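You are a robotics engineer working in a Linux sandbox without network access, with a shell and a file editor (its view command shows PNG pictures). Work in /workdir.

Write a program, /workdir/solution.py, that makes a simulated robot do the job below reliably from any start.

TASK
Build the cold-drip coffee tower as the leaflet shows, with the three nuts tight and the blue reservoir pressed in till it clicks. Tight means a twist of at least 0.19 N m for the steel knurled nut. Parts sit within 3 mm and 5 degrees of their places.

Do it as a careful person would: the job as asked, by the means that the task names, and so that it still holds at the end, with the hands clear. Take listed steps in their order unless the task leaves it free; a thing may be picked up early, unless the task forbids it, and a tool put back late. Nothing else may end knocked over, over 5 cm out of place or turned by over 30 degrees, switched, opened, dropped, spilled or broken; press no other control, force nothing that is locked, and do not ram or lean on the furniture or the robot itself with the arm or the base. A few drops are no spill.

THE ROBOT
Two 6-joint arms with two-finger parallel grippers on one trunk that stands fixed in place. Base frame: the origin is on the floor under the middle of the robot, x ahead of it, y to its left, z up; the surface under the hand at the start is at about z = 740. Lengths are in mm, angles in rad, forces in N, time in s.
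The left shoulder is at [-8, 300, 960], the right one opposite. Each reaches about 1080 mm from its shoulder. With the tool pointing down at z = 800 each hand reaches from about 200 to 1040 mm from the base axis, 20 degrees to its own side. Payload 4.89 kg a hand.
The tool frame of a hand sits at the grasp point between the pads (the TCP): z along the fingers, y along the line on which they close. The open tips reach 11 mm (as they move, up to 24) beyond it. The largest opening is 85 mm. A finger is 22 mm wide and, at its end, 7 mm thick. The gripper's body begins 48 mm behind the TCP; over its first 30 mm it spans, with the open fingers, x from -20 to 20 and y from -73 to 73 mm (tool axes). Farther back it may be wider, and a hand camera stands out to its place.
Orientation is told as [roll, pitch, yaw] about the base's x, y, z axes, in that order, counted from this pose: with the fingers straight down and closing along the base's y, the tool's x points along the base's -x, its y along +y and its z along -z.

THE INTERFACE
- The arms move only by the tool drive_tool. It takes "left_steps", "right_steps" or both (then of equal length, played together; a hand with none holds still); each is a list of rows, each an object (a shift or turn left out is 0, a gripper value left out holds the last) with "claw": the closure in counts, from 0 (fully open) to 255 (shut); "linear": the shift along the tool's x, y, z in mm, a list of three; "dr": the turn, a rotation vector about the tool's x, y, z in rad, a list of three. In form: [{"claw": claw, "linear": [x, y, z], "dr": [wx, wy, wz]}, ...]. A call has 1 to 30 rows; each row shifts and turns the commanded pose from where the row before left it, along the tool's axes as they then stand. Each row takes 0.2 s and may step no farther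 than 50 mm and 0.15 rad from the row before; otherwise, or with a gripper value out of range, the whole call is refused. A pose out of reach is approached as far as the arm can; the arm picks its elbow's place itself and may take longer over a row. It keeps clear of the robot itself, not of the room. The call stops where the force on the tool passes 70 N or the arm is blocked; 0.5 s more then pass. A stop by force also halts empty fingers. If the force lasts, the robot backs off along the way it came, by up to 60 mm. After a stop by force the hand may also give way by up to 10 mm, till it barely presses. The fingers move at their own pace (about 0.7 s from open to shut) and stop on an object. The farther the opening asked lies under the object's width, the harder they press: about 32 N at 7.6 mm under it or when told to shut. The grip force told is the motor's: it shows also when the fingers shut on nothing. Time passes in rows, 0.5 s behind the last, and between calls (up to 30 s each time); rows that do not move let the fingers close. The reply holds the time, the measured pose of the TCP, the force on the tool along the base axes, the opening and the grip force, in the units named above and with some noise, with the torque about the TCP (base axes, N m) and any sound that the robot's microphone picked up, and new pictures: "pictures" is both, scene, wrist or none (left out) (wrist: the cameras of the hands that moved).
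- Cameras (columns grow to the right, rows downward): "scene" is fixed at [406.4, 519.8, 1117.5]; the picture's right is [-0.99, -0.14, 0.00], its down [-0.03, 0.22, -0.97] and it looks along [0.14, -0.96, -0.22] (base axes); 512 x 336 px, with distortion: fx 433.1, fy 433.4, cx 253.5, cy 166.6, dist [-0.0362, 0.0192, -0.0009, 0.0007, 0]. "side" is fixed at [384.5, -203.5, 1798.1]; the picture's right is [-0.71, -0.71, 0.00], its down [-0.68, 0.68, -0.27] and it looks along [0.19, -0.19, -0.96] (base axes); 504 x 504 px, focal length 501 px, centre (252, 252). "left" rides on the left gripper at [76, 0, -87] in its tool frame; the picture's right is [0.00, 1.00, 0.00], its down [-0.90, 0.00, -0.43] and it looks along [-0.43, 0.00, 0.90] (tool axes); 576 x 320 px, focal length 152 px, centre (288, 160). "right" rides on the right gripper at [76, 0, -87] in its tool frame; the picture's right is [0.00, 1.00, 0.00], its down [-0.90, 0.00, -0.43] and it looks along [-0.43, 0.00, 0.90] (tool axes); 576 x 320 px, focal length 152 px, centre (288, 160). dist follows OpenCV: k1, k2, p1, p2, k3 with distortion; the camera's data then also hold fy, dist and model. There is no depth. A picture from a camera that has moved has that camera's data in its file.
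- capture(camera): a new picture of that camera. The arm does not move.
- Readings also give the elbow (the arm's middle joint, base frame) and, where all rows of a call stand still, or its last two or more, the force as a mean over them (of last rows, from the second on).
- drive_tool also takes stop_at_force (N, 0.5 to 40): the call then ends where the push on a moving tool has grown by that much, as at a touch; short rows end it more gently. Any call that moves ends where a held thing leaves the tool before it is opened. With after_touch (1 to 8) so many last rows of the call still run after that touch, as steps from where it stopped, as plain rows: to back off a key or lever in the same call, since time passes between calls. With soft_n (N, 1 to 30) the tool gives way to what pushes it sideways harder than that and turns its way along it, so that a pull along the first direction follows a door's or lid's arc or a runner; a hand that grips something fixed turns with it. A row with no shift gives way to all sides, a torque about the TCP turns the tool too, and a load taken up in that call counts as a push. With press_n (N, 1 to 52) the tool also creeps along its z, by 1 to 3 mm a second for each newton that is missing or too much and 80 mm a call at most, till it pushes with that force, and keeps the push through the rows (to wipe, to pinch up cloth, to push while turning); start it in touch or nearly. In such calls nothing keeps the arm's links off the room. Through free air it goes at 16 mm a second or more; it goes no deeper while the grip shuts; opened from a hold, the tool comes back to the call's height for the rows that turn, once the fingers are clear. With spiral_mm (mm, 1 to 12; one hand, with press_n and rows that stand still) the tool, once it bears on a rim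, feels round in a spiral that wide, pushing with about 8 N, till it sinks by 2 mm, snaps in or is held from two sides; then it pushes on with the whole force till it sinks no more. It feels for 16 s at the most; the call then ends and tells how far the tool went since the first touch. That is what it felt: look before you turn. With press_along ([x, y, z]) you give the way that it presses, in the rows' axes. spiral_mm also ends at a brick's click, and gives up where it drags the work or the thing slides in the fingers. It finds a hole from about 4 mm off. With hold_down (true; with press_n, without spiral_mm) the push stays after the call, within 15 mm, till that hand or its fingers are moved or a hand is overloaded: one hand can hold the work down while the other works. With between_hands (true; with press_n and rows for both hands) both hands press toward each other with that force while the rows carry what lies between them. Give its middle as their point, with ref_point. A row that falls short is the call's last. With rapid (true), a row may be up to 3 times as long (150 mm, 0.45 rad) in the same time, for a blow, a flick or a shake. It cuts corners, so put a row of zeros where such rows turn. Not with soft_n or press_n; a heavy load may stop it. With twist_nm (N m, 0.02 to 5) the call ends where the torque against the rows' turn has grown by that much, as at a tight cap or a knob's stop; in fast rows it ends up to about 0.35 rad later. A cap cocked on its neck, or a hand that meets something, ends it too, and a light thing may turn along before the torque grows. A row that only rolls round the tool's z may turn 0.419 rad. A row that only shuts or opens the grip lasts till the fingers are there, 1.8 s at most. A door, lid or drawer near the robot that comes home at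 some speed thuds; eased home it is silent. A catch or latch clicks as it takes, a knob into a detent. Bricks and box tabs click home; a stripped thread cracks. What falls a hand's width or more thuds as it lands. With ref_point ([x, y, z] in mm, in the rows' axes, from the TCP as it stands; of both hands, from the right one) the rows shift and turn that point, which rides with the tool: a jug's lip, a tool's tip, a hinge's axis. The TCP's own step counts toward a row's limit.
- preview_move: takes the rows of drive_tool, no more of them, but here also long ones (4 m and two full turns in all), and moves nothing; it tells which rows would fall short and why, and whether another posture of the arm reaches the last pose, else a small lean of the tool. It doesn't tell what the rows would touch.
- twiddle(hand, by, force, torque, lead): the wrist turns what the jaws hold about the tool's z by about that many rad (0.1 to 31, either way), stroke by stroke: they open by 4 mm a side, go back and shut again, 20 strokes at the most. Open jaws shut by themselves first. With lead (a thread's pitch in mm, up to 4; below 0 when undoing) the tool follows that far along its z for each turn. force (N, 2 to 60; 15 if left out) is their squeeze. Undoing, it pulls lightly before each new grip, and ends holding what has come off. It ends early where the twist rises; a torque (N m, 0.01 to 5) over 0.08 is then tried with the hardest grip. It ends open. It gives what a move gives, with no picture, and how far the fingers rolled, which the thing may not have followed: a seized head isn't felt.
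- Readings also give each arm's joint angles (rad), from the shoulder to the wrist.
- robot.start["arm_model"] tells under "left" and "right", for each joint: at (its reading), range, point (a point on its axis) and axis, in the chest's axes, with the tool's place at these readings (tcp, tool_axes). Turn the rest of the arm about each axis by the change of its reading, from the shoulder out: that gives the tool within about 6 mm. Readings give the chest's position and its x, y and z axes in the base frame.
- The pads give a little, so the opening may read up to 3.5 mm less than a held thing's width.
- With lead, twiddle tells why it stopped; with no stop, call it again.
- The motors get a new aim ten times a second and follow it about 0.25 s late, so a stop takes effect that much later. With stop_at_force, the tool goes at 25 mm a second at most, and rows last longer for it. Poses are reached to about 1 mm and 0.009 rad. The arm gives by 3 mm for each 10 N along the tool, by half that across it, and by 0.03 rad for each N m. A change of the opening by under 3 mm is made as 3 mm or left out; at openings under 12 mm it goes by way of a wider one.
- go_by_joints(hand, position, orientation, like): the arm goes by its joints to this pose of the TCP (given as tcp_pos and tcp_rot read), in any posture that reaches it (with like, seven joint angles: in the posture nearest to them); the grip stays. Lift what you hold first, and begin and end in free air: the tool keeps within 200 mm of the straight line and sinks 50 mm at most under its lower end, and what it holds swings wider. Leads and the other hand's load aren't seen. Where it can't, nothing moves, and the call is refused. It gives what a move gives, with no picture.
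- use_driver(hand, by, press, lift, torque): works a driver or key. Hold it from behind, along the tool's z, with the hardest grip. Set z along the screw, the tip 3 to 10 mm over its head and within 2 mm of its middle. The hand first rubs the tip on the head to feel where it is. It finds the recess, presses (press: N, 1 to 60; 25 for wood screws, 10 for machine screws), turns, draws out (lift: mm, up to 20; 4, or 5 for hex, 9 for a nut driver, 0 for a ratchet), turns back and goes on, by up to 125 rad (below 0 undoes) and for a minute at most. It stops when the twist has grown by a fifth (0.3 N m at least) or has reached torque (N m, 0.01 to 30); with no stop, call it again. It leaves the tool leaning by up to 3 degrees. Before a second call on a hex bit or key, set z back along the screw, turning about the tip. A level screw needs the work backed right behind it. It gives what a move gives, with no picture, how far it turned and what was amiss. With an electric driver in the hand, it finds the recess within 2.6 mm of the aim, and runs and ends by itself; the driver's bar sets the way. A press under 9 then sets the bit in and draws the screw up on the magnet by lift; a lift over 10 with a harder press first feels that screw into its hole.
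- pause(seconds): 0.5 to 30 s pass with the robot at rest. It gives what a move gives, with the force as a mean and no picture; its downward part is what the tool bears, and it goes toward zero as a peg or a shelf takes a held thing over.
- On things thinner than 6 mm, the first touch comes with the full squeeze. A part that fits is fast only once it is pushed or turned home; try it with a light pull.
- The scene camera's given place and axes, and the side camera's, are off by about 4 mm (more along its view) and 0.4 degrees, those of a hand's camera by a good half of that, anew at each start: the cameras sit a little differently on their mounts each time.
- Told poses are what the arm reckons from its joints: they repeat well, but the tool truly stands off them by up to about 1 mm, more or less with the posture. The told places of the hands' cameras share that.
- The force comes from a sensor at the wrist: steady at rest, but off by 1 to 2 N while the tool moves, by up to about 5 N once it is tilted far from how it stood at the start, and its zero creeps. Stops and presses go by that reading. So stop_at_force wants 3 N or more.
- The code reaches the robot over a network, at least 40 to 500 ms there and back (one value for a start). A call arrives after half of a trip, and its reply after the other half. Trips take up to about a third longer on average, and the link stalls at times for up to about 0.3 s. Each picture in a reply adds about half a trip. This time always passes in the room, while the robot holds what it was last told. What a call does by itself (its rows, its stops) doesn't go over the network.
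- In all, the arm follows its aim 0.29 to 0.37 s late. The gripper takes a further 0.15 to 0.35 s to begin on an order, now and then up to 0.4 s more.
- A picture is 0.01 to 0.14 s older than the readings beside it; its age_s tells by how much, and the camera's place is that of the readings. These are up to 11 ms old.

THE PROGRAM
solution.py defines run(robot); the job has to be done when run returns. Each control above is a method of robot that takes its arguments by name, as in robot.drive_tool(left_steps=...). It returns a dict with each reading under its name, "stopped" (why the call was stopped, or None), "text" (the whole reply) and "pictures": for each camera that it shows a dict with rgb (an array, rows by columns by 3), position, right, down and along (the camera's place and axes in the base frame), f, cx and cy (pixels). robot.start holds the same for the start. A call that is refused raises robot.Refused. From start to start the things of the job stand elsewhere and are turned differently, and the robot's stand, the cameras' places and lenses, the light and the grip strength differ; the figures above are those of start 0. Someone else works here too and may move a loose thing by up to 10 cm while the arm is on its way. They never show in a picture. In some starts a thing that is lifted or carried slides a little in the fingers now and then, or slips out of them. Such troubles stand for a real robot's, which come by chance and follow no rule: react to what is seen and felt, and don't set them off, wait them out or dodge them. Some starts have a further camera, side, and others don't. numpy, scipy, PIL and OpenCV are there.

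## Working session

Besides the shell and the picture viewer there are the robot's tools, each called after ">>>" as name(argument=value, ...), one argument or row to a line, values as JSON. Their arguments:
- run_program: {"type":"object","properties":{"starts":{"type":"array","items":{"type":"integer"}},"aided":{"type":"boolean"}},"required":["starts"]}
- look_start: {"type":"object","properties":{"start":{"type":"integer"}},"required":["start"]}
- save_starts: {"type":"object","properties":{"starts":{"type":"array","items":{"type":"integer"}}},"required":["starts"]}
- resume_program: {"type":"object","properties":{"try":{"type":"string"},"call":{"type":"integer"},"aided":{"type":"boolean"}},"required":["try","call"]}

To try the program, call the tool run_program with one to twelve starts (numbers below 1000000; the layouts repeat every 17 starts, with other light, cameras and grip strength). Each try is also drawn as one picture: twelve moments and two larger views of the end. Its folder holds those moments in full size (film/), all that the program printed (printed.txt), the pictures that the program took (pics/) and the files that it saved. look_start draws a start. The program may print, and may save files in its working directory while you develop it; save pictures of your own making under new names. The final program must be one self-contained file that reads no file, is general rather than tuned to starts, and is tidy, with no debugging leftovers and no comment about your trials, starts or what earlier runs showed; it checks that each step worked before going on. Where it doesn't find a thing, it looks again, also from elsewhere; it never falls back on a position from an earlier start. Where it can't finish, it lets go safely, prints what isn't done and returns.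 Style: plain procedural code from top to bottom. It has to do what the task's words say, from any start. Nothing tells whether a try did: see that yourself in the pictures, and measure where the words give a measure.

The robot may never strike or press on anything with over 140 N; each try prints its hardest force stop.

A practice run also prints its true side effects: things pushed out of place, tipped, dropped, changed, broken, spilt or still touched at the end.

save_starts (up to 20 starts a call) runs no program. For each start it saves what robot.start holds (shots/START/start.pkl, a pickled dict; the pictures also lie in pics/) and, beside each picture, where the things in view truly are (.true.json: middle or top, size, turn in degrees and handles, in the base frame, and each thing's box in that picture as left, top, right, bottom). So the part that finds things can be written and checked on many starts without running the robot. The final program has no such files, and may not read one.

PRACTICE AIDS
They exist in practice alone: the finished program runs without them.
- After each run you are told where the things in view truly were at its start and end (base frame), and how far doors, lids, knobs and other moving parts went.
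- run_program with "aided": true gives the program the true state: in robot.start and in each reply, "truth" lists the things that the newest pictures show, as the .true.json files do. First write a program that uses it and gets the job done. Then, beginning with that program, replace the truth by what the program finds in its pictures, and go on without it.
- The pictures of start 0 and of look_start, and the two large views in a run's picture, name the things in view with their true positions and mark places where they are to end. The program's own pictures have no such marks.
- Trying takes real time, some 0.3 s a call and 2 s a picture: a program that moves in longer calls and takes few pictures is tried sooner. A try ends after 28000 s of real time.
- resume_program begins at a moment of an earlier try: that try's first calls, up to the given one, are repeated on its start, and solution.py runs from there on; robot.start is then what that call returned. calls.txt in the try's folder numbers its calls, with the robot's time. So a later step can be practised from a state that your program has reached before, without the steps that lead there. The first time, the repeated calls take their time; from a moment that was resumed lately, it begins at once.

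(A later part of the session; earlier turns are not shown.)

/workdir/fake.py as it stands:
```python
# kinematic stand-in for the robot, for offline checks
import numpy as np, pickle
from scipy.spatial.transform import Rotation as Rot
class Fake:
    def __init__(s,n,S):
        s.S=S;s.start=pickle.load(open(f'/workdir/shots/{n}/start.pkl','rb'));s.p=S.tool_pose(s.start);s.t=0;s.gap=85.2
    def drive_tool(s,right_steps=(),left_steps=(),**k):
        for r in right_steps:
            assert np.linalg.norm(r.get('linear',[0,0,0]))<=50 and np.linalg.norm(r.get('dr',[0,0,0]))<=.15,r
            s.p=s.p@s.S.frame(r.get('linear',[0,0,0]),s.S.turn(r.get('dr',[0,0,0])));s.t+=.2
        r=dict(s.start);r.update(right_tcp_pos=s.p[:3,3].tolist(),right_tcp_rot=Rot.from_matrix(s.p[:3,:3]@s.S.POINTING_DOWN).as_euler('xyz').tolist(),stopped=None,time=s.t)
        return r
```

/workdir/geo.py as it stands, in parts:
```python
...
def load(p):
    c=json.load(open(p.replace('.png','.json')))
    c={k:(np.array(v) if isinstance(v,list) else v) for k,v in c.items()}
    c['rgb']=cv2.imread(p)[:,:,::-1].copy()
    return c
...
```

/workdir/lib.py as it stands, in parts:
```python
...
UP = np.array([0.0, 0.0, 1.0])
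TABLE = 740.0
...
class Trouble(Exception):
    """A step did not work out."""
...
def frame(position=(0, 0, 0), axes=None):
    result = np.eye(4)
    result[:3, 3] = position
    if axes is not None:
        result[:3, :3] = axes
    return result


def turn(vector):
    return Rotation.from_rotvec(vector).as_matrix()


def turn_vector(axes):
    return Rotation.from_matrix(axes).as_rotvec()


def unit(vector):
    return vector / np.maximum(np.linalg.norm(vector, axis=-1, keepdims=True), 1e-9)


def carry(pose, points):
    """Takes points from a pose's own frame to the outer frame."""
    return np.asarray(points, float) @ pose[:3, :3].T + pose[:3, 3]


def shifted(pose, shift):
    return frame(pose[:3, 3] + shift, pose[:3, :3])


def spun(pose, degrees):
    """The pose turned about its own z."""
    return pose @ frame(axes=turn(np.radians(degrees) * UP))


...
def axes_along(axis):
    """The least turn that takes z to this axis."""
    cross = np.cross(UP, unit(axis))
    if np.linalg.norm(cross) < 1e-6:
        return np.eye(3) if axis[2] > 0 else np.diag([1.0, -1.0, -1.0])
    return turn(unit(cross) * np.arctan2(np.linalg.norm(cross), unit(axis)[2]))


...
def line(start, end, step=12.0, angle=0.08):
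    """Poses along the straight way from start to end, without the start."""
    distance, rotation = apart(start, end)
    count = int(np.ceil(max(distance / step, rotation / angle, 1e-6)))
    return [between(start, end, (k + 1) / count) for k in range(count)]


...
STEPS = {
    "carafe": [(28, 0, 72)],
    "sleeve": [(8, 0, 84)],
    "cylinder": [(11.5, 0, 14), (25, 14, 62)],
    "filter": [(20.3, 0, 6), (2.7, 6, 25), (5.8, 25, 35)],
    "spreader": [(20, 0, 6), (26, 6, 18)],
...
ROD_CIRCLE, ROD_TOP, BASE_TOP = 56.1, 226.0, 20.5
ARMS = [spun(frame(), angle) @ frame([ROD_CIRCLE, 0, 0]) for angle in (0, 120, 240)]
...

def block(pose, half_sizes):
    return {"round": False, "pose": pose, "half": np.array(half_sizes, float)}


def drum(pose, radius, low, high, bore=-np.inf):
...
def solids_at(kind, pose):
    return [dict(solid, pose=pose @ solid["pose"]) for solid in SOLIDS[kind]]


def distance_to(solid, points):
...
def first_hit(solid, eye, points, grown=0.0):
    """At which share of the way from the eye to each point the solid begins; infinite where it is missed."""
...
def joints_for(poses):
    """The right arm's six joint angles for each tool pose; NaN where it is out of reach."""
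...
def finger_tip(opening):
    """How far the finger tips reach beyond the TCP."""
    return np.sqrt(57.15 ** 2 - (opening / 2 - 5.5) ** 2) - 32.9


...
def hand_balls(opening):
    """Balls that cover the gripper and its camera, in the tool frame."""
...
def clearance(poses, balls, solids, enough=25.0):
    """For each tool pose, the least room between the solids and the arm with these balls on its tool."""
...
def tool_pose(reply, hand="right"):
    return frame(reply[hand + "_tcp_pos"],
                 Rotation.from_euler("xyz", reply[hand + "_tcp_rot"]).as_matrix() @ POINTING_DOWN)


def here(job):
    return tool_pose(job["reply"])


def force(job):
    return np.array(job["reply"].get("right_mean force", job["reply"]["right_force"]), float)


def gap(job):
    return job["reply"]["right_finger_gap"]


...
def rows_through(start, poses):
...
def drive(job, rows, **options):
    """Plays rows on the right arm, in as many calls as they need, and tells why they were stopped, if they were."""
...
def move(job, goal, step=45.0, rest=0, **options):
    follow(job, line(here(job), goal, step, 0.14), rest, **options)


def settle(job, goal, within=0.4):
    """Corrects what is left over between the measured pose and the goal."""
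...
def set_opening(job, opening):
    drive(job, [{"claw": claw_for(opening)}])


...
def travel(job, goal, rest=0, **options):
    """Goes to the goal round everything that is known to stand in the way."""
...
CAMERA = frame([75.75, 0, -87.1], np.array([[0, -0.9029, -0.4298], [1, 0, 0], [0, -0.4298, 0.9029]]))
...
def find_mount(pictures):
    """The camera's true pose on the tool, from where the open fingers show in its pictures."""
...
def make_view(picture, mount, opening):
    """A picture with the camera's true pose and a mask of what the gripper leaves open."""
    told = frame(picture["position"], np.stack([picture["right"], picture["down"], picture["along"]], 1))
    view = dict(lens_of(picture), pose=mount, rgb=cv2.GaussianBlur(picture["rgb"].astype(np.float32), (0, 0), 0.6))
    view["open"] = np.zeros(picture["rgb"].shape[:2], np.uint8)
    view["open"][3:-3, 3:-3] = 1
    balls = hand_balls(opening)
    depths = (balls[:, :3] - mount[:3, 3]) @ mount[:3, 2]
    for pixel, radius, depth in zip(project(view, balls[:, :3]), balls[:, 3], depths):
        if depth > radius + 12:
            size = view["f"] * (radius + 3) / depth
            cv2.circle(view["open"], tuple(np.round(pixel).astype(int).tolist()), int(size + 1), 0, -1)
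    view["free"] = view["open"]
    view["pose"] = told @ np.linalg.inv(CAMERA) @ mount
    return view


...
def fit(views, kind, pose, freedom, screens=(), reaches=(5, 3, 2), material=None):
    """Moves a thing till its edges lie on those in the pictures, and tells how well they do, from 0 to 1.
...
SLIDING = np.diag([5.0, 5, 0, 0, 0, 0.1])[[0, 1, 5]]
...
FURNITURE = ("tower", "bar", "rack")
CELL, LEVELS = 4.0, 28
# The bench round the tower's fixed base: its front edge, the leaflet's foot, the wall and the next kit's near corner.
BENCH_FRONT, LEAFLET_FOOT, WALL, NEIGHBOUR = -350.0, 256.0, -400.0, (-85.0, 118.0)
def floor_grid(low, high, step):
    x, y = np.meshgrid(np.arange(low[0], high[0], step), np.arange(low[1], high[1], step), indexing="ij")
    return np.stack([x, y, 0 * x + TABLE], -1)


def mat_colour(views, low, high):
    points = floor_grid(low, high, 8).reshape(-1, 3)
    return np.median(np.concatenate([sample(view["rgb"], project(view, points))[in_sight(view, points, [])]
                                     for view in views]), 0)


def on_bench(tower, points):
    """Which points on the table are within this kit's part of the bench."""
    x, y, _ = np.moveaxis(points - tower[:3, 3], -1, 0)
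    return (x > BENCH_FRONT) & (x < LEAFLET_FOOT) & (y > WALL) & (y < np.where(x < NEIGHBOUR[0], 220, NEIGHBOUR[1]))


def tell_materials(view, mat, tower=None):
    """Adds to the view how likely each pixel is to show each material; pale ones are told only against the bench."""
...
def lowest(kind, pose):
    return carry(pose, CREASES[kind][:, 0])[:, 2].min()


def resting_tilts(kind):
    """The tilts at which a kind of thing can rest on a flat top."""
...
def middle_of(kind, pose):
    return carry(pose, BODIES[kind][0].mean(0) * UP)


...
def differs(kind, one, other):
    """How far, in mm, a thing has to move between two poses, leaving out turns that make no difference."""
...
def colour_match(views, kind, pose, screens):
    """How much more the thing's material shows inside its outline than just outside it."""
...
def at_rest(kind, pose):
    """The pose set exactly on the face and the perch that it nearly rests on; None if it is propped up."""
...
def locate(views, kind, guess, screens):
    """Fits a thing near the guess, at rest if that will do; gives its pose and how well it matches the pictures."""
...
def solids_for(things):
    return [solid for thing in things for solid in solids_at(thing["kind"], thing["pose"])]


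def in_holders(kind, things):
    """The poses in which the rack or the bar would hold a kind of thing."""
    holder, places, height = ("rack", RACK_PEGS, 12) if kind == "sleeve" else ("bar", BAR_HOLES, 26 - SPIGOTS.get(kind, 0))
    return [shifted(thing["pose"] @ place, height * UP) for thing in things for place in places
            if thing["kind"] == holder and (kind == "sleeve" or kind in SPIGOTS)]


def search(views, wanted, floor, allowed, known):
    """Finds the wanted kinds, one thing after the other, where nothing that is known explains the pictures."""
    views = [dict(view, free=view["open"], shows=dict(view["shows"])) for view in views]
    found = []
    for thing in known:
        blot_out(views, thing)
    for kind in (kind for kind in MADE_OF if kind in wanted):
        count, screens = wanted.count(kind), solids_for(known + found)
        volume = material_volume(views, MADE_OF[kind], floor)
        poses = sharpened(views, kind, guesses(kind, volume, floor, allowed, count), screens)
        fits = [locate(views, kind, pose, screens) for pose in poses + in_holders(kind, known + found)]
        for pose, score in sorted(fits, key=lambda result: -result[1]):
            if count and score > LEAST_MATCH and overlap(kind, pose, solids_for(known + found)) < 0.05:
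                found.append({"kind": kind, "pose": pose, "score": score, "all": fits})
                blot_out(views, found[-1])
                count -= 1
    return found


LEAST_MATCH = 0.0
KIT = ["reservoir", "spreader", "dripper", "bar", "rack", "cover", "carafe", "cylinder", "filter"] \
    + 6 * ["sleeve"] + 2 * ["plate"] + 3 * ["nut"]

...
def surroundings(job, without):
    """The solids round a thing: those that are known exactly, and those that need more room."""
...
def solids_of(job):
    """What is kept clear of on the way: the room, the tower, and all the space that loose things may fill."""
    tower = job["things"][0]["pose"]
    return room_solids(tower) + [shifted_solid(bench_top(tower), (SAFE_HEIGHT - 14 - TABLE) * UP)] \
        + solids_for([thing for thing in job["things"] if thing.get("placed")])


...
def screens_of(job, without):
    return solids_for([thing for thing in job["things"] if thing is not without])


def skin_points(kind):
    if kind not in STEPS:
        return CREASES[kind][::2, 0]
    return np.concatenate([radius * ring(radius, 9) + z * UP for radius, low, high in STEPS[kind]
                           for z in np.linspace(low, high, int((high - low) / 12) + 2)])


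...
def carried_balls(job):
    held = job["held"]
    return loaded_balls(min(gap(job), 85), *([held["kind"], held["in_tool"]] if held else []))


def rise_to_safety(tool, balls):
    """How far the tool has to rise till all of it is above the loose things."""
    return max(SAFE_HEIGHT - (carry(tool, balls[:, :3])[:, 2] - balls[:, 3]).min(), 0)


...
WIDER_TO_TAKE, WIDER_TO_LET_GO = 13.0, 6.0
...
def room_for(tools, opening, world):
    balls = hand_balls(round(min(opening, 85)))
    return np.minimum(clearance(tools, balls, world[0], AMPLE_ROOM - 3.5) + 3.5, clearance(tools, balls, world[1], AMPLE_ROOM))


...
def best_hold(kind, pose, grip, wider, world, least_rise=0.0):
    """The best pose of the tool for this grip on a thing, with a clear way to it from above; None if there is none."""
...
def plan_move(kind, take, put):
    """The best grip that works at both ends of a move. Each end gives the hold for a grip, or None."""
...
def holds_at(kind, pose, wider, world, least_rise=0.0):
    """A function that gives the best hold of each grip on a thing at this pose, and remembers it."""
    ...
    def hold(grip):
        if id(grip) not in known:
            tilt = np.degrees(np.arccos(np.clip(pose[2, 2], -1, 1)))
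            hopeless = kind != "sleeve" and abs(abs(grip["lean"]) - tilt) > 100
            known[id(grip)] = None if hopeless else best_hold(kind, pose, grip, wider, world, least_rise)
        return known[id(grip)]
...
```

```bash
cd /workdir && python3 - <<'E'
p='src/35_find.py';s=open(p).read()
a=s.index('\n\nLEAST_MATCH = 0.0');s=s[:a]
s=s.replace('CELL, LEVELS = 4.0, 28','CELL, LEVELS = 4.0, 28\nLEAST_MATCH = 0.5')
s=s.replace('def search(views, wanted, floor, allowed, known):','def search(views, wanted, floor, allowed, known, hints=()):')
s=s.replace('''        fits = [locate(views, kind, pose, screens) for pose in poses + in_holders(kind, known + found)]
''','''        poses += in_holders(kind, known + found) + [hint["pose"] for hint in hints if hint["kind"] == kind]
        fits = [locate(views, kind, pose, screens) for pose in poses]
''')
s=s.replace('''                found.append({"kind": kind, "pose": pose, "score": score, "all": fits})
''','''                found.append({"kind": kind, "pose": pose, "score": score})
                found[-1]["all"] = fits  # dev
''')
open(p,'w').write(s)
p='src/05_parts.py';s=open(p).read()
s=s.replace('\n\n\ndef block(','''
KIT = ["bar", "rack", "carafe", "cylinder", "filter", "spreader", "dripper", "reservoir", "cover"] \\
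    + 6 * ["sleeve"] + 2 * ["plate"] + 3 * ["nut"]


def block(''',1)
open(p,'w').write(s)
p='src/30_see.py';s=open(p).read()
s=s.replace("balls = hand_balls(opening)","balls = hand_balls(round(min(opening, 85)))")
open(p,'w').write(s)
E
cat > src/45_look.py <<'E'


# ---------------------------------------------------------------- looking

# Where the tool goes to see the whole bench: its place from the tower's foot, its yaw and its lean.
SURVEY = [(150, -185, 180, 0, -6), (70, -185, 160, 0, 0), (-20, -185, 160, 0, 0), (-110, -185, 160, 0, 0),
          (-180, -200, 150, 0, -22), (-180, -20, 150, 0, -22), (-140, 60, 160, 0, 0), (-20, 0, 290, 0, 0), (120, -20, 290, 0, 0)]
BENCH_SPOTS = [(-240, -320), (-40, -320), (160, -320), (-240, -130), (160, -130), (-200, 70), (160, 50), (-40, -140)]


def tower_pose(job):
    return job["things"][0]["pose"]


def snap(job):
    return job["robot"].capture(camera="right")["pictures"]["right"]


def view_of(job, picture, opening):
    view = make_view(picture, job["mount"], opening)
    tell_materials(view, job["mat"], tower_pose(job) if job["things"] else None)
    return view


def look(job):
    return view_of(job, snap(job), gap(job))


def find_tower(job):
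    """Finds the fixed base from high above, and gives the pictures taken for it."""
    pictures = []
    move(job, shifted(here(job), max(1080 - here(job)[2, 3], 0) * UP))
    for y in (-330, -180):
        for x in (480, 620, 760):
            move(job, frame([x, y, 1080], tool_axes(0, 0)), rest=2)
            pictures.append(snap(job))
        job["mount"] = find_mount(pictures)
        job["mat"] = mat_colour([make_view(picture, job["mount"], 85) for picture in pictures], (450, -560), (780, -250))
        floor = floor_grid((380, -480), (920, y + 330), CELL)
        found = search([view_of(job, picture, 85) for picture in pictures], ["tower"], floor, np.ones(floor.shape[:2]), [])
        if found and (found[0]["score"] > 0.75 or y > -330):
            job["things"] = [dict(found[0], placed=True)]
            return pictures
    raise Trouble("the base with its rods is not in sight")


def survey_pictures(job):
    pictures = []
    set_opening(job, 85)
    for x, y, z, yaw, lean in SURVEY:
        for higher in (0, 60, 140):
            goal = frame(tower_pose(job)[:3, 3] + [x, y, z + higher], tool_axes(yaw, lean))
            if clearance(goal, hand_balls(85), solids_of(job))[0] > 12:
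                travel(job, goal, rest=2)
                pictures.append(snap(job))
                break
    return pictures


def loose_things(job):
    return [thing for thing in job["things"] if not thing.get("placed") and thing is not job["held"]]


def missing(job):
    kinds = list(KIT)
    for thing in job["things"][1:]:
        kinds.remove(thing["kind"])
    return kinds


def search_area(job, views, low, high, doubted):
    """Seeks the doubted things, and those that are missing, between two corners on the table."""
    job["things"] = [thing for thing in job["things"] if not any(thing is other for other in doubted)]
    floor = floor_grid(low, high, CELL)
    allowed = on_bench(tower_pose(job), floor)
    job["things"] += search(views, missing(job), floor, allowed, job["things"], doubted)
    note("search", describe(job), missing(job))  # dev


def search_bench(job, views):
    foot = tower_pose(job)[:2, 3]
    search_area(job, views, foot + [BENCH_FRONT, WALL], foot + [LEAFLET_FOOT + 20, 220], loose_things(job))


def first_survey(job):
    """Learns the camera's mount, the light and the tower's exact place, and finds the parts."""
    pictures = find_tower(job)
    pictures += survey_pictures(job)
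    job["mount"] = find_mount(pictures)
    foot = tower_pose(job)[:2, 3]
    job["mat"] = mat_colour([make_view(picture, job["mount"], 85) for picture in pictures], foot + [-300, -370], foot + [240, 85])
    views = [view_of(job, picture, 85) for picture in pictures]
    job["things"][0]["pose"] = fit(views, "tower", tower_pose(job), SLIDING, (), (5, 3, 2, 2))[0]
    search_bench(job, views)


def viewpoints(job, target, count):
    """Poses of the tool that show a point from close by and from different sides."""
    poses, rays, screens = [], [], solids_for([thing for thing in job["things"] if thing.get("placed")])
    balls = hand_balls(85)
    for axes in (tool_axes(yaw, lean) for yaw in range(-150, 151, 30) for lean in (-20, 15, 40)):
        eye_height = rise_to_safety(frame(-axes @ CAMERA[:3, 3], axes), balls) + 2
        for across, down in ((0, -0.25), (-0.7, -0.2), (0.7, -0.2), (0, -0.6)):
            ray = unit(axes @ CAMERA[:3, :3] @ [across, down, 1])
            for farther in (0, 70) if ray[2] < -0.4 else ():
                distance = max((target[2] - eye_height) / ray[2], 120) + farther
                poses.append(frame(target - distance * ray - axes @ CAMERA[:3, 3], axes))
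                rays.append(distance * ray)
    poses, rays = np.array(poses), np.array(rays)
    hidden = np.min([first_hit(solid, target, target - rays, 8) for solid in screens], 0) < 1
    worth = np.where(clearance(poses, balls, solids_of(job), 14) > 12.5, 1.0, 0) * np.where(hidden, 50, 130) \
        / np.linalg.norm(rays, axis=1)
    joints, last, chosen, novelty = np.nan_to_num(joints_for(poses)), joints_for(here(job))[0], [], np.ones(len(poses))
    for _ in range(count):
        index = np.argmax(worth * novelty / (1 + 0.12 * np.abs(joints - np.nan_to_num(last)).max(1)))
        if worth[index] > 0:
            chosen.append(poses[index])
        novelty, last = np.minimum(novelty, np.linalg.norm(unit(rays) - unit(rays[index]), axis=1)), joints[index]
    return chosen


def look_around(job, target, count):
    set_opening(job, 85)
    views = []
    for pose in viewpoints(job, target, count):
        travel(job, pose, rest=2)
        views.append(look(job))
    return views


def search_near(job, spot, count=4):
    """Takes a close look round a spot, and seeks anew all that was thought to be there."""
    spot = np.array([spot[0], spot[1], TABLE + 25])
    views = look_around(job, spot, count)
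    doubted = [thing for thing in loose_things(job) if thing["kind"] not in FURNITURE
               and np.linalg.norm((middle_of(thing["kind"], thing["pose"]) - spot)[:2]) < 70]
    known = [thing for thing in job["things"] if not any(thing is other for other in doubted)]
    search_area(job, views, spot[:2] - 140, spot[:2] + 140, doubted)
    for thing in job["things"][len(known):]:
        thing["inspected"] = np.linalg.norm((middle_of(thing["kind"], thing["pose"]) - spot)[:2]) < 70


def find_missing(job, kinds):
    """Looks over the bench, and then into each part of it, till no thing of these kinds is missing."""
    if set(kinds) & set(missing(job)):
        search_bench(job, [view_of(job, picture, 85) for picture in survey_pictures(job)])
    for spot in BENCH_SPOTS:
        if set(kinds) & set(missing(job)):
            search_near(job, tower_pose(job)[:2, 3] + spot, 3)
E
cat > src/60_act.py <<'E'


# ---------------------------------------------------------------- taking and putting

def feel_to(job, goal, step, limit):
    """Moves toward the goal till the tool meets something; tells whether it did."""
    stopped = drive(job, rows_through(here(job), line(here(job), goal, step)), stop_at_force=limit)
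    note("  feel", np.round(here(job)[:3, 3] - goal[:3, 3], 1), force(job), stopped) if stopped else None  # dev
    check_grip(job)
    return bool(stopped)


def check_grip(job):
    held = job["held"]
    if held and not -5.0 < gap(job) - held["grip"]["width"] < 2.5:
        raise Trouble(f"the {held['kind']} is not between the fingers")


def confirm(job, thing, views):
    """Checks that a thing is where it was thought to be, and gives the small motion by which it is not."""
    kind, pose, screens = thing["kind"], thing["pose"], screens_of(job, thing)
    resting = at_rest(kind, pose) is not None
    freedom = np.diag([4.0, 4.0, 0.7, 0, 0, 0.08] if resting else [2.0, 2.0, 2.0, 0.04, 0.04, 0.04])
    better, score = fit(views, kind, pose, freedom, screens)
    match = colour_match(views, kind, better, screens)
    note(f"  confirm {score:.2f} {match:.2f}", np.round(better[:3, 3] - pose[:3, 3], 1))  # dev
    if score + 0.5 * match < LEAST_MATCH or differs(kind, pose, better) > 7:
        raise Trouble(f"the {kind} is not where it was")
    return better @ np.linalg.inv(pose)


def pinched(kind, in_tool):
    """A thing's pose in the tool once the pads have centred it and turned it flat against themselves."""
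    if kind in STEPS:
        middle, axis = middle_of(kind, in_tool), unit(in_tool[:3, 2] * [1, 0, 1])
    else:
        middle, axis = carry(in_tool, [45, 0, 6]), unit(in_tool[:3, 2] * [1, 0, 1])
    side = np.array([0, np.sign(in_tool[1, 1]), 0])
    axes = np.stack([np.cross(side, axis), side, axis], 1)
    return frame(middle * [1, 0, 1] - axes @ carry(np.linalg.inv(in_tool), middle), axes)


def pick_up(job, thing, grip, hold):
    kind = thing["kind"]
    tool = hold["pose"] @ grip["tool"]
    outside = shifted(tool, -hold["back"] * tool[:3, 2])
    set_opening(job, min(grip["width"] + WIDER_TO_TAKE, 85))
    travel(job, shifted(outside, hold["rise"] * UP), rest=2)
    motion = confirm(job, thing, [look(job)])
    lower = shifted(motion @ outside, (25 if hold["back"] else 45) * UP)
    if feel_to(job, lower, 5, 6):
        raise Trouble(f"something is in the way to the {kind}")
    motion = confirm(job, thing, [look(job)])
    thing["pose"] = motion @ thing["pose"]
    if any(feel_to(job, motion @ goal, 4, 5) for goal in [outside] * bool(hold["back"]) + [tool]):
        raise Trouble(f"the fingers met something at the {kind}")
    settle(job, motion @ tool)
    before = here(job)
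    drive(job, [{"claw": 255}])
    thing.update(grip=grip, in_tool=pinched(kind, np.linalg.inv(before) @ motion @ hold["pose"]))
    job["held"] = thing
    note(f"  grip gap {gap(job):.1f} of {grip['width']}", force(job), np.round(here(job)[:3, 3] - before[:3, 3], 1))  # dev
    check_grip(job)
    if feel_to(job, shifted(here(job), 10 * UP), 2.5, 15):
        raise Trouble(f"the {kind} does not come free")
    move(job, shifted(before, (hold["rise"] + 1) * UP), 14)
    check_grip(job)


def see_in_hand(job, view):
    """Corrects how the held thing sits between the fingers, where it may have slid."""
    held, tool = job["held"], here(job)
    kind, pose, (x, y, z) = held["kind"], tool @ held["in_tool"], tool[:3, :3].T
    pivot = carry(tool, [0, 0, finger_tip(gap(job)) - 10]) - middle_of(kind, pose)

    def freedom(shift, angle):
        turns = [np.r_[np.cross(pivot, axis), axis] for axis in (angle * y, 0.004 * x, 0.004 * z)]
        return np.array([np.r_[way, 0, 0, 0] for way in (shift * x, 0.3 * y, shift * z)] + turns)

    screens = screens_of(job, held)
    steady, score = fit([view], kind, pose, freedom(0.6, 0.008), screens, (3, 2, 2))
    slid, slid_score = fit([view], kind, pose, freedom(4.0, 0.1), screens, (10, 6, 3, 2))
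    note(f"  in hand {score:.2f} {slid_score:.2f}", np.round(steady[:3, 3] - pose[:3, 3], 1), np.round(slid[:3, 3] - pose[:3, 3], 1), np.round(turn_vector(slid[:3, :3] @ pose[:3, :3].T), 3))  # dev
    held["in_tool"] = np.linalg.inv(tool) @ (slid if slid_score > score + 0.08 else steady)


def upright_at(job, seat):
    """The pose of the tool that brings the held thing to its seat with the least turn."""
    held = job["held"]
    pose = here(job) @ held["in_tool"]
    axes = axes_along(pose[:3, 2]).T @ pose[:3, :3] if held["kind"] in STEPS else seat[:3, :3]
    return frame(seat[:3, 3], axes) @ np.linalg.inv(held["in_tool"])


def see_receiver(job, view, receiver):
    """The small shift by which the thing that takes the part stands off its known place, as seen from here."""
    held = job["held"]
    held["pose"] = here(job) @ held["in_tool"]
    pose, score = fit([view], receiver["kind"], receiver["pose"], np.diag([1.2, 1.2, 0.7, 0, 0, 0])[:3], screens_of(job, receiver), (3, 2, 2))
    note(f"  receiver {score:.2f}", np.round(pose[:3, 3] - receiver["pose"][:3, 3], 1))  # dev
    return pose[:3, 3] - receiver["pose"][:3, 3]


def let_go(job, wider, rise, back=0):
    held = job["held"]
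    held["pose"] = here(job) @ held["in_tool"]
    job["held"] = None
    set_opening(job, held["grip"]["width"] + wider)
    if back:
        move(job, shifted(here(job), -back * here(job)[:3, 2]), 6)
    feel_to(job, shifted(here(job), 20 * UP), 4, 10)
    move(job, shifted(here(job), max(rise - 20, 0) * UP), 12)


def enter(job, tool, entry, sink):
    """Lowers the held thing past the rim that takes it, feeling round for the opening if it lands on the rim."""
    for radius, angle in [(0, 0)] + [(1.3, a) for a in range(0, 360, 60)] + [(2.5, a) for a in range(15, 360, 36)]:
        aim = shifted(tool, radius * np.array([np.cos(np.radians(angle)), np.sin(np.radians(angle)), 0]))
        move(job, shifted(aim, (entry + 3.5) * UP), 5, rest=1)
        settle(job, shifted(aim, (entry + 3.5) * UP), 0.3)
        if not feel_to(job, shifted(aim, (entry - sink) * UP), 1.0, 3.5):
            note("  entered", radius, angle)  # dev
            return aim
        move(job, shifted(aim, (entry + 3.5) * UP), 5)
    raise Trouble(f"the {job['held']['kind']} finds no way in")


def insert(job, step, receiver, hold):
    """Carries the held thing to its seat on the tower and lowers it till it rests there."""
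    held, entry = job["held"], step["entry"]
    seat = hold["pose"]
    travel(job, shifted(seat @ held["grip"]["tool"], hold["rise"] * UP), rest=2)
    for height in [hold["rise"]] * int(hold["rise"] > entry + 40) + [entry + 10]:
        move(job, shifted(upright_at(job, seat), height * UP), 12, rest=2)
        check_grip(job)
        view = look(job)
        see_in_hand(job, view)
        seat = shifted(hold["pose"], see_receiver(job, view, receiver))
    tool = upright_at(job, seat)
    if step["kind"] != "nut":
        tool = enter(job, tool, entry, min(entry - 2.5, 4.5))
        if entry > 12 and feel_to(job, shifted(tool, 5 * UP), 5, 8):
            note("  STUCK")  # dev
    feel_to(job, shifted(tool, -6 * UP), 1.2, 4)
    note(f"  seat {(here(job) @ held['in_tool'])[2, 3] - seat[2, 3]:.1f}", np.round((here(job) @ held['in_tool'])[:3, 3], 1))  # dev


def screw_down(job):
    for _ in range(6):
        job["reply"] = job["robot"].twiddle(hand="right", by=31, force=15, torque=0.3, lead=1.25)
        note("  twiddle", np.round(here(job)[:3, 3], 1), job["reply"]["text"][-420:])  # dev
        if job["reply"]["stopped"]:
            break


def press_home(job):
    down = here(job)[:3, :3].T @ -UP
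    drive(job, [{}] * 10, press_n=32, press_along=down.tolist())
    note("  press", np.round(here(job)[:3, 3], 1), job["reply"]["text"][-420:])  # dev
E
cat > src/70_run.py <<'E'


# ---------------------------------------------------------------- the job

def step_for(kind, onto, height, entry, rod=None):
    """A part, the kind of thing that takes it, its height over the table, and how far above that it enters."""
    return {"kind": kind, "onto": onto, "height": height, "entry": entry, "rod": rod}


LEAFLET = [step_for("carafe", "tower", 13.5, 7)] \
    + [step_for("sleeve", "tower", 20.5, ROD_TOP - 20.5, rod) for rod in range(3)] \
    + [step_for("plate", "tower", 104.5, ROD_TOP - 104.5), step_for("cylinder", "plate", 102.5, 14),
       step_for("filter", "cylinder", 120, 44.5), step_for("spreader", "cylinder", 158.5, 6)] \
    + [step_for("sleeve", "tower", 116.5, ROD_TOP - 116.5, rod) for rod in range(3)] \
    + [step_for("plate", "tower", 200.5, ROD_TOP - 200.5)] \
    + [step_for("nut", "tower", ROD_TOP - 2, 2, rod) for rod in range(3)] \
    + [step_for("dripper", "plate", 190.5, 13), step_for("reservoir", "dripper", 220.5, 12), step_for("cover", "reservoir", 292.5, 6)]


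def free_spots(job, thing):
    """Places on the bench with the most room round them, and well away from the wall."""
    spots = floor_grid(tower_pose(job)[:2, 3] + [BENCH_FRONT + 70, WALL + 120], tower_pose(job)[:2, 3] + [LEAFLET_FOOT - 60, 170], 15)
    spots = spots[on_bench(tower_pose(job), spots)]
    firm, loose = surroundings(job, thing)
    room = np.min([distance_to(solid, spots + 10 * UP) for solid in firm[1:] + loose], 0)
    worth = np.minimum(room, 110) - 0.5 * np.maximum(tower_pose(job)[1, 3] + WALL + 240 - spots[:, 1], 0) \
        - 0.5 * np.maximum(430 - spots[:, 0], 0) - 1000 * (room < (80 if thing["kind"] == "plate" else 50))
    chosen = []
    for index in np.argsort(-worth):
        if worth[index] > -500 and len(chosen) < 4 and all(np.linalg.norm(spots[index] - spot) > 70 for spot in chosen):
            chosen.append(spots[index])
    return chosen


def parking_poses(job, thing, lying):
    """Steady poses for a thing on free parts of the bench."""
    kind = thing["kind"]
    tilts = [tilt for tilt in resting_tilts(kind) if np.sin(tilt) > 0.8] if lying else [0.0] * (kind not in ("dripper", "reservoir"))
    for spot in free_spots(job, thing):
        for tilt in tilts:
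            for yaw in range(0, 360, 45) if lying else range(0, 120 if kind == "plate" else 1, 30):
                pose = spun(frame(), yaw) @ frame(axes=turn([0, tilt, 0]))
                yield shifted(pose, spot - [*middle_of(kind, pose)[:2], lowest(kind, pose)])


def plan_parking(job, thing, take, onward):
    """A move to a free place from which the thing can go on; failing that, one that turns it toward upright."""
    kind, world = thing["kind"], surroundings(job, thing)
    for lying in (False, True):
        for pose in parking_poses(job, thing, lying):
            plan = plan_move(kind, take, holds_at(kind, pose, WIDER_TO_TAKE, world))
            if plan and (onward is None or plan_move(kind, holds_at(kind, pose, WIDER_TO_TAKE, world), onward)):
                return plan
    return plan_parking(job, thing, take, None) if onward else None


def set_down(job, hold):
    held = job["held"]
    tool = hold["pose"] @ held["grip"]["tool"]
    travel(job, shifted(tool, hold["rise"] * UP), rest=2)
    check_grip(job)
    see_in_hand(job, look(job))
    tool = hold["pose"] @ np.linalg.inv(held["in_tool"])
    if not feel_to(job, shifted(tool, 6 * UP), 5, 5):
        feel_to(job, shifted(tool, -6 * UP), 1.0, 3.5)
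    let_go(job, WIDER_TO_TAKE, hold["rise"], hold["back"])
    held["pose"] = hold["pose"]


def things_on(job, thing):
    """The loose things that lie on this one or lean on it."""
    lifted = solids_at(thing["kind"], shifted(thing["pose"], 6 * UP))
    return [other for other in loose_things(job) if other is not thing and other["kind"] not in FURNITURE and thing["kind"] == "plate"
            and min(distance_to(solid, carry(other["pose"], skin_points(other["kind"]))).min() for solid in lifted) < 0]


def choose_move(job, step, put):
    """The next move toward a step: the thing to take, the plan for it, and whether it goes to its seat."""
    kind = step["kind"]
    if not any(thing["kind"] == kind for thing in loose_things(job)):
        find_missing(job, [kind])
    things = sorted((thing for thing in loose_things(job) if thing["kind"] == kind), key=lambda thing: -thing["score"])
    if not things:
        raise Trouble(f"no {kind} is to be found")
    takes = [holds_at(kind, thing["pose"], WIDER_TO_TAKE, surroundings(job, thing), step["lift"]) for thing in things]
    best = None
    for thing, take in zip(things, takes):
        plan = not things_on(job, thing) and not (best and best[1]["worth"] > 11) and plan_move(kind, take, put)
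        if plan and (not best or plan["worth"] > best[1]["worth"]):
            best = thing, plan, True
    if best:
        return best
    for thing, take in zip(things, takes):
        plan = not things_on(job, thing) and plan_parking(job, thing, take, put)
        if plan:
            return thing, plan, False
    for thing in things:
        for other in things_on(job, thing):
            plan = plan_parking(job, other, holds_at(other["kind"], other["pose"], WIDER_TO_TAKE, surroundings(job, other)), None)
            if plan:
                return other, plan, False
    raise Trouble(f"no grip on a {kind} is free")


def recover(job):
    """Brings the hand up out of trouble, and puts down what it still holds."""
    held = job["held"]
    if held and not -5.0 < gap(job) - held["grip"]["width"] < 2.5:
        job["held"] = None
        set_opening(job, held["grip"]["width"] + WIDER_TO_LET_GO)
    for _ in range(30):
        if clearance(here(job), carried_balls(job), solids_of(job))[0] > 8:
            break
        move(job, shifted(here(job), 20 * UP), 10)
    if job["held"]:
        kind, grip, world = held["kind"], held["grip"], surroundings(job, held)
        holds = (best_hold(kind, pose, grip, WIDER_TO_TAKE, world) for lying in (False, True) for pose in parking_poses(job, held, lying))
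        set_down(job, next(hold for hold in holds if hold))


def do_step(job, step):
    kind = step["kind"]
    receiver = [thing for thing in job["things"] if thing.get("placed") and thing["kind"] == step["onto"]][-1]
    place = receiver["pose"] @ (frame() if step["rod"] is None else ARMS[step["rod"]])
    seat = frame([*place[:2, 3], TABLE + step["height"]], tower_pose(job)[:3, :3])
    wider = 4.0 if kind == "filter" else WIDER_TO_LET_GO
    step["lift"] = 0
    for _ in range(8):
        thing = None
        try:
            holds = holds_at(kind, seat, wider, surroundings(job, None), 230 if kind == "carafe" else step["entry"] + 22)
            thing, plan, final = choose_move(job, step, lambda grip: None if kind == "nut" and grip["lean"] else holds(grip))
            if not thing.get("inspected") and (thing["score"] < 0.7 or thing["pose"][2, 2] < 0.999):
                search_near(job, middle_of(thing["kind"], thing["pose"]))
                continue
            note(thing["kind"], "final" if final else "park", plan["grip"]["lean"], f"{plan['take']['room']:.0f}/{plan['put']['room']:.0f}", np.round(thing["pose"][:3, 3]), f"t={job['reply']['time']:.0f}")  # dev
            pick_up(job, thing, plan["grip"], plan["take"])
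            if not final:
                set_down(job, plan["put"])
                continue
            insert(job, step, receiver, plan["put"])
            if kind == "nut":
                screw_down(job)
            if kind == "reservoir":
                press_home(job)
            let_go(job, wider, plan["put"]["rise"])
            thing["placed"] = True
            thing["pose"] = frame([*thing["pose"][:2, 3], TABLE + (212.5 if kind == "nut" else step["height"])], seat[:3, :3])
            job["things"].append(job["things"].pop([other is thing for other in job["things"]].index(True)))
            return
        except Trouble as trouble:
            print(f"{kind}: {trouble}")
            recover(job)
            if thing:
                search_near(job, middle_of(thing["kind"], thing["pose"]))
    raise Trouble(f"the {kind} could not be fitted")


def move_left_hand_aside(robot):
    start = tool_pose(robot.start, "left")
    raised = frame([*start[:2, 3], max(start[2, 3], 1100)], start[:3, :3])
    rows = rows_through(start, line(start, raised, 45) + line(raised, frame([450, 250, 1300], start[:3, :3]), 45))
    for first in range(0, len(rows), 30):
        robot.drive_tool(left_steps=rows[first:first + 30])


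def run(robot):
    job = {"robot": robot, "reply": robot.start, "things": [], "held": None}
    move_left_hand_aside(robot)
    first_survey(job)
    find_missing(job, KIT)
    for step in LEAFLET:
        do_step(job, step)
E
cat > mk <<'E'
#!/bin/bash
# usage: ./mk [dev_main.py] -> solution.py (with dev lines); ./mk final -> clean
cd /workdir; cat src/*.py dev_hooks.py > lib.py
if [ "$1" = final ]; then cat src/*.py | grep -v '  # dev$' > solution.py
elif [ -n "$1" ]; then cat lib.py "$1" > solution.py; else cp lib.py solution.py; fi
python3 -m py_compile solution.py
E
cat > dev_hooks.py <<'E'


import pickle as _pk, os as _os
_DEV={'log':None,'n':0}
def note(*a):
    if _DEV['log']: print(*a,file=_DEV['log'],flush=True)
def describe(job):
    return ' '.join(f"{t['kind'][:3]}{t['score']:.2f}"+(f"t{np.degrees(np.arccos(min(t['pose'][2,2],1))):.0f}" if t['pose'][2,2]<.999 else '') for t in job['things'] if not t.get('placed'))
E
cat > dev_main.py <<'E'


class _Spy:
    def __init__(s,r): s.r=r;s.start=r.start;s.Refused=r.Refused;s.calls=0;s.truth={}
    def __getattr__(s,n):
        f=getattr(s.r,n)
        def g(**k):
            s.calls+=1;o=f(**k)
            if 'truth' in o: s.truth=o['truth']
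            return o
        return g
def _state(job):
    return _pk.loads(_pk.dumps({k:([{a:b for a,b in t.items() if a!='all'} for t in v] if k=='things' else v) for k,v in job.items() if k not in('robot','reply','held')}))
_run,_snap,_do=run,snap,do_step
_PICS=[]
def snap(job):
    p=_snap(job);h=job['held']
    _pk.dump(dict(pic=p,tool=here(job),gap=gap(job),state=_state(job),held=[t is h for t in job['things']].index(True) if h else None,truth=job['robot'].truth,call=job['robot'].calls),open(f"p{_DEV['n']:03d}.pkl",'wb'));_DEV['n']+=1
    if len(job['things'])>1: note(f"  pic {_DEV['n']-1}")
    return p
def do_step(job,step):
    i=[s is step for s in LEAFLET].index(True)
    _pk.dump(_state(job),open(f'state{i}.pkl','wb'));note(f"== step {i} call {job['robot'].calls}")
    _do(job,step)
def run(robot):
    np.set_printoptions(precision=3,suppress=True,linewidth=200)
    _DEV['log']=open('log.txt','w');spy=_Spy(robot)
    cfg=eval(open('/workdir/resume.txt').read() or 'None') if _os.path.exists('/workdir/resume.txt') else None
    import builtins
    global print
    def print(*a,**k):
        builtins.print(*a,**k)
        if 'file' not in k: builtins.print('!!',*a,file=_DEV['log'],flush=True)
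    if not cfg: return _run(spy)
    folder,first,last,calls=cfg;spy.calls=calls
    job=_pk.load(open(f'/workdir/runs/{folder}/state{first}.pkl','rb'));job.update(robot=spy,reply=robot.start,held=None)
    for step in LEAFLET[first:last+1]: do_step(job,step)
E
rm -f resume.txt; ./mk dev_main.py && cat > tfake.py <<'E'
import sys,pickle,numpy as np,time
import solution as S
from fake import Fake
from viz import survey
s=0;F=pickle.load(open(f'data/found{s}.pkl','rb'));th=[dict(kind=k,pose=p,score=1) for k,p in F];th[0]['placed']=True
r=Fake(0,S);job=dict(robot=r,reply=r.start,things=th,held=None)
S.move(job,S.frame([600,-330,1080],S.tool_axes(0,0)))
for x,y,z,yaw,lean in S.SURVEY: print([round(S.clearance(S.frame(th[0]['pose'][:3,3]+[x,y,z+h],S.tool_axes(yaw,lean)),S.hand_balls(85),S.solids_of(job))[0]) for h in (0,60,140)],end='')
for t in th[3:9]:
    t0=time.time();c=S.middle_of(t['kind'],t['pose']);P=S.viewpoints(job,c,4)
    for p in P: S.travel(job,p)
    print(t['kind'],[np.round((p@S.CAMERA)[:3,3]-c).tolist() for p in P],round(time.time()-t0,1),round(r.t))
E
python3 tfake.py
```

```text
[25, 25, 25][25, 25, 25][25, 25, 25][25, 25, 25][25, 25, 25][25, 25, 25][25, 25, 25][25, 25, 25][25, 25, 25]reservoir [[-64.0, 37.0, 107.0], [64.0, 37.0, 107.0], [0.0, 73.0, 107.0], [-38.0, -65.0, 151.0]] 0.2 15
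spreader [[-47.0, 81.0, 136.0], [148.0, 85.0, 136.0], [47.0, 81.0, 136.0], [0.0, 171.0, 136.0]] 0.2 26
dripper [[0.0, 81.0, 118.0], [-129.0, 74.0, 118.0], [-74.0, 129.0, 118.0], [74.0, 129.0, 118.0]] 0.1 33
sleeve [[59.0, 34.0, 99.0], [-59.0, -34.0, 99.0], [-34.0, 59.0, 99.0], [34.0, -59.0, 137.0]] 0.3 51
sleeve [[-59.0, -34.0, 99.0], [0.0, 68.0, 99.0], [59.0, -34.0, 137.0], [101.0, 58.0, 93.0]] 0.2 66
sleeve [[59.0, 34.0, 99.0], [-34.0, -59.0, 99.0], [-77.0, 108.0, 137.0], [-20.0, 11.0, 137.0]] 0.2 77
```

>>> run_program(
  starts=[12],
  aided=true,
)

```text
start 12: the program crashed; ended at 3241 s after 2031 calls; force stops 0; side effects: none; picture: runs/011_start12/film.png
truly, at the start (base frame, mm): coffee carafe middle [424.0, -251.0, 776.0], turned 4.0 degrees; copper sleeve middle [510.0, -429.0, 794.0], turned -97.0 degrees; copper sleeve middle [503.0, -476.0, 794.0], turned -97.0 degrees; copper sleeve middle [497.0, -523.0, 794.0], turned -97.0 degrees; three-armed plate middle [896.0, -202.0, 746.0], turned -90.0 degrees; copper sleeve middle [564.0, -437.0, 794.0], turned -97.0 degrees; copper sleeve middle [558.0, -483.0, 794.0], turned -97.0 degrees; copper sleeve middle [552.0, -530.0, 794.0], turned -97.0 degrees; three-armed plate middle [903.0, -364.0, 746.0], turned -93.0 degrees; grounds cylinder middle [584.0, -268.0, 771.0], turned 151.0 degrees; white stone filter middle [559.0, -360.0, 757.0], turned -33.0 degrees; black drip spreader middle [712.0, -526.0, 749.0], turned -22.0 degrees; brass dripper middle [685.0, -350.0, 761.0], turned 171.0 degrees; walnut reservoir cover middle [702.0, -443.0, 754.0], turned -85.0 degrees; steel knurled nut middle [916.0, -530.0, 749.0], turned -137.0 degrees; steel knurled nut middle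 [433.0, -340.0, 749.0], turned 148.0 degrees
truly, at the end (base frame, mm): coffee carafe middle [724.0, -200.0, 790.0], turned 9.0 degrees; copper sleeve middle [677.0, -63.0, 747.0], turned -59.0 degrees; copper sleeve middle [851.0, -153.0, 747.0], turned -74.0 degrees; copper sleeve middle [703.0, -252.0, 804.0], turned -6.0 degrees; three-armed plate middle [717.0, -190.0, 852.0], turned 37.0 degrees; copper sleeve middle [691.0, -156.0, 804.0], turned -24.0 degrees; copper sleeve middle [705.0, -239.0, 900.0], turned 17.0 degrees; copper sleeve middle [780.0, -194.0, 804.0], turned 61.0 degrees; three-armed plate middle [461.0, -103.0, 746.0], turned 30.0 degrees; grounds cylinder middle [561.0, -282.0, 765.0], turned 133.0 degrees; white stone filter middle [737.0, -195.0, 875.0], turned -18.0 degrees; black drip spreader middle [621.0, -214.0, 749.0], turned 23.0 degrees; brass dripper middle [685.0, -350.0, 761.0], turned 171.0 degrees; walnut reservoir cover middle [702.0, -443.0, 754.0], turned -85.0 degrees; steel knurled nut middle [916.0, -530.0, 749.0], turned -137.0 degrees; steel knurled nut middle [433.0, -340.0, 749.0], turned 148.0 degrees
filter: stopped in row 12 (right hand): the held thing left the tool; the commanded pose is now the measured one
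sleeve: the sleeve finds no way in
sleeve: the sleeve finds no way in
sleeve: the sleeve finds no way in
sleeve: the sleeve finds no way in
sleeve: the sleeve finds no way in
plate: the plate finds no way in
plate: the plate is not where it was
plate: the plate finds no way in
plate: the plate finds no way in
plate: the plate finds no way in
plate: the plate finds no way in
plate: the plate finds no way in
plate: the plate finds no way in
Traceback (most recent call last):
  File "solution.py", line 1634, in run
    if not cfg: return _run(spy)
                       ~~~~^^^^^
  File "solution.py", line 1592, in run
    do_step(job, step)
    ~~~~~~~^^^^^^^^^^^
  File "solution.py", line 1624, in do_step
    _do(job,step)
    ~~~^^^^^^^^^^
  File "solution.py", line 1575, in do_step
    raise Trouble(f"the {kind} could not be fitted")
<run_path>.Trouble: the plate could not be fitted
```

```bash
cd /workdir; sed 's/stopped in row/S/; s/(right hand)//' runs/011_start12/log.txt | cut -c1-170 | grep -v '  pic' | head -95
```

```text
search bar1.25 rac0.99 res1.15t90 spr1.10 dri1.11 sle1.10 sle1.03 sle1.02 sle1.02 sle1.01 sle1.00 pla1.25 pla1.23 cov1.21 car0.76 cyl0.85 fil1.08 nut1.01 nut0.97 nut0.87 
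== step 0 call 27
carafe final 0 10/7 [ 424. -251.  740.] t=34
  confirm 0.45 0.63 [ 0.3  0.  -0.4]
  confirm 0.50 0.67 [ 0.2  0.1 -0.5]
  grip gap 55.5 of 56 [0.09 0.27 0.55] [0.  0.  0.1]
  in hand 0.53 0.52 [ 0.8 -0.2  0.2] [ 1.  -0.1 -0.1] [-0.    -0.001 -0.   ]
  receiver 0.71 [-0.2 -0.3  0.2]
  in hand 0.59 0.59 [-0.2  0.2 -0.2] [-0.2  0.2 -0.3] [0.    0.005 0.   ]
  receiver 0.71 [ 0.1 -0.1  0.2]
  entered 0 0
  feel [0.1 0.4 5.8] [0.4 0.2 0.2] S 5 : the force on the tool changed by as much as was asked; the commanded pose now lies on the row's line, as far along as the tool go
  seat -0.2 [ 733.2 -193.7  753.5]
== step 1 call 48
sleeve final 38 10/8 [ 564. -436.  752.] t=98
  confirm 0.58 0.88 [ 0.2  0.  -0.4]
  confirm 0.66 0.85 [ 1.4 -0.4 -0.6]
  grip gap 15.5 of 16 [-0.52  0.12 -0.38] [0. 0. 0.]
  in hand 0.68 0.71 [0.5 0.3 0.2] [0.4 0.3 0.3] [-0.007  0.03  -0.   ]
  receiver 0.71 [-0.2 -0.1  0.3]
  feel [0.1 0.3 3.2] [ 0.2  0.2 -0.1] S 8 : the force on the tool changed by as much as was asked; the commanded pose now lies on the row's line, as far along as the tool
  entered 1.3 0
  feel [0.  0.3 6.5] [0.2 0.6 0.5] S 6 : the force on the tool changed by as much as was asked; the commanded pose now lies on the row's line, as far along as the tool go
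  seat 0.5 [ 705.9 -145.4  761.3]
== step 2 call 80
sleeve final 38 10/8 [ 497. -522.  752.] t=161
  confirm 0.66 0.86 [-0.3 -0.4 -0.1]
  confirm 0.56 0.89 [ 0.4 -0.7 -0.3]
  grip gap 15.2 of 16 [-0.9  -0.72 -0.73] [0. 0. 0.]
  in hand 0.73 0.79 [ 0.5 -0.2  0.1] [ 1.3 -0.2 -0.5] [-0.001  0.03   0.   ]
  receiver 0.68 [ 0.1 -0.3  0.3]
  entered 0 0
  feel [0.6 0.5 7.3] [0.3 0.3 0.3] S 7 : the force on the tool changed by as much as was asked; the commanded pose now lies on the row's line, as far along as the tool go
  seat 1.3 [ 705.8 -242.5  762. ]
== step 3 call 105
sleeve final 38 10/8 [ 552. -530.  752.] t=216
  confirm 0.61 0.89 [-0.1 -0.2 -0.4]
  confirm 0.68 0.90 [ 1.2 -1.  -0.8]
  grip gap 15.5 of 16 [-0.95 -0.45 -1.03] [0.  0.1 0. ]
  in hand 0.74 0.74 [ 0.3 -0.3 -0.1] [ 0.3 -0.3 -0.5] [-0.023 -0.003 -0.   ]
  receiver 0.74 [-0.   0.1  0.3]
  entered 0 0
  feel [ 0.4 -0.4  6.6] [5.2 3.1 0.5] S 8 : the force on the tool changed by as much as was asked; the commanded pose now lies on the row's line, as far along as the tool
  seat 0.7 [ 789.8 -194.   761.5]
== step 4 call 131
plate final -15 10/10 [ 882. -202.  740.] t=274
  confirm 0.76 0.74 [-0.1  0.1  0.5]
  confirm 0.75 0.69 [-0.1 -0.   0.4]
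  grip gap 27.9 of 26.6 [0.78 0.3  0.59] [-0.1  0.   0. ]
  in hand 0.54 0.63 [-0.4 -0.2 -0.7] [ 0.3  0.8 -3.2] [-0.003  0.002  0.001]
  receiver 0.84 [ 0.4 -1.   0. ]
  feel [-0.7  0.2  1.8] [ 0.   0.2 -0.1] S 8 : the force on the tool changed by as much as was asked; the commanded pose now lies on the row's line, as far along as the t
  feel [0.3 0.  2.9] [ 0.  -0.6  0.5] S 9 : the force on the tool changed by as much as was asked; the commanded pose now lies on the row's line, as far along as the tool
  entered 1.3 60
  feel [-0.4 -0.4  6.9] [ 0.2  0.5 -0.6] S 7 : the force on the tool changed by as much as was asked; the commanded pose now lies on the row's line, as far along as the t
  seat 0.9 [ 733.6 -194.4  845.5]
== step 5 call 168
cylinder final 0 10/10 [ 584. -267.  740.] t=346
  confirm 0.36 0.66 [ 0.6  0.3 -0.6]
  confirm 0.37 0.82 [ 0.5  0.3 -0.7]
  grip gap 49.3 of 50 [0.5  0.26 0.12] [0.  0.1 0.1]
  in hand 0.43 0.46 [ 0.8 -0.1  0.1] [ 2.8 -0.1  1.1] [ 0.    -0.106 -0.   ]
  receiver 0.56 [ 0.9 -0.6  0.5]
  entered 0 0
  feel [ 0.  -0.4  4.9] [ 0.3 -0.4  0.5] S 8 : the force on the tool changed by as much as was asked; the commanded pose now lies on the row's line, as far along as the t
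  seat -1.1 [ 734.7 -195.5  841.9]
== step 6 call 193
filter final 0 10/5 [ 559. -360.  740.] t=388
!! filter: S 12 : the held thing left the tool; the commanded pose is now the measured one
search bar1.25 rac0.99 res1.15t90 spr1.10 dri1.11 sle1.02 sle1.01 sle1.00 pla1.23 cov1.21 nut1.01 nut0.87 fil1.01 nut0.93 []
filter final 0 10/5 [ 559. -360.  740.] t=416
  confirm 0.67 0.72 [ 0.6  0.3 -0.1]
  confirm 0.67 0.67 [ 0.4 -0.1 -0.2]
  grip gap 11.5 of 11.6 [ 0.22 -0.24 -0.03] [0.  0.  0.1]
  in hand 0.58 0.61 [-0.1 -0.  -0. ] [-0.4  0.   1. ] [ 0.    -0.023 -0.   ]
  receiver 0.19 [1.7 0.6 0.1]
  entered 0 0
  feel [0.4 0.3 3.8] [ 0.  -0.1  1. ] S 10 : the force on the tool changed by as much as was asked; the commanded pose now lies on the row's line, as far along as the too
  seat -2.2 [ 736.8 -194.6  857.9]
== step 7 call 230
spreader final 30 8/5 [ 712. -525.  740.] t=463
  confirm 0.74 0.86 [-0.1 -1.  -0.8]
  confirm 0.67 0.57 [ 0. -2. -1.]
  grip gap 51.5 of 52 [-0.7  -0.5  -0.51] [0.  0.  0.1]
  in hand 0.52 0.53 [0.1 0.4 0.3] [0.7 1.  0.2] [ 0.004 -0.003  0.   ]
  receiver 0.19 [ 0.4 -0.9 -0.2]
  entered 0 0
  seat -5.7 [ 734.3 -196.6  892.6]
== step 8 call 254
sleeve final 15 10/8 [ 510. -429.  752.] t=508
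  confirm 0.66 0.85 [-0.5  0.6 -0.1]
  confirm 0.61 0.89 [-0.4  0.3 -0.2]
  grip gap 16.1 of 16 [ 0.06 -0.06 -0.18] [0.1 0.  0.1]
  in hand 0.80 0.84 [ 0.7 -0.1  0.3] [ 1.9  0.2 -1.1] [-0.004  0.007  0.   ]
  receiver 0.35 [-0.7 -0.2  0. ]
```

View /workdir/runs/011_start12/film.png

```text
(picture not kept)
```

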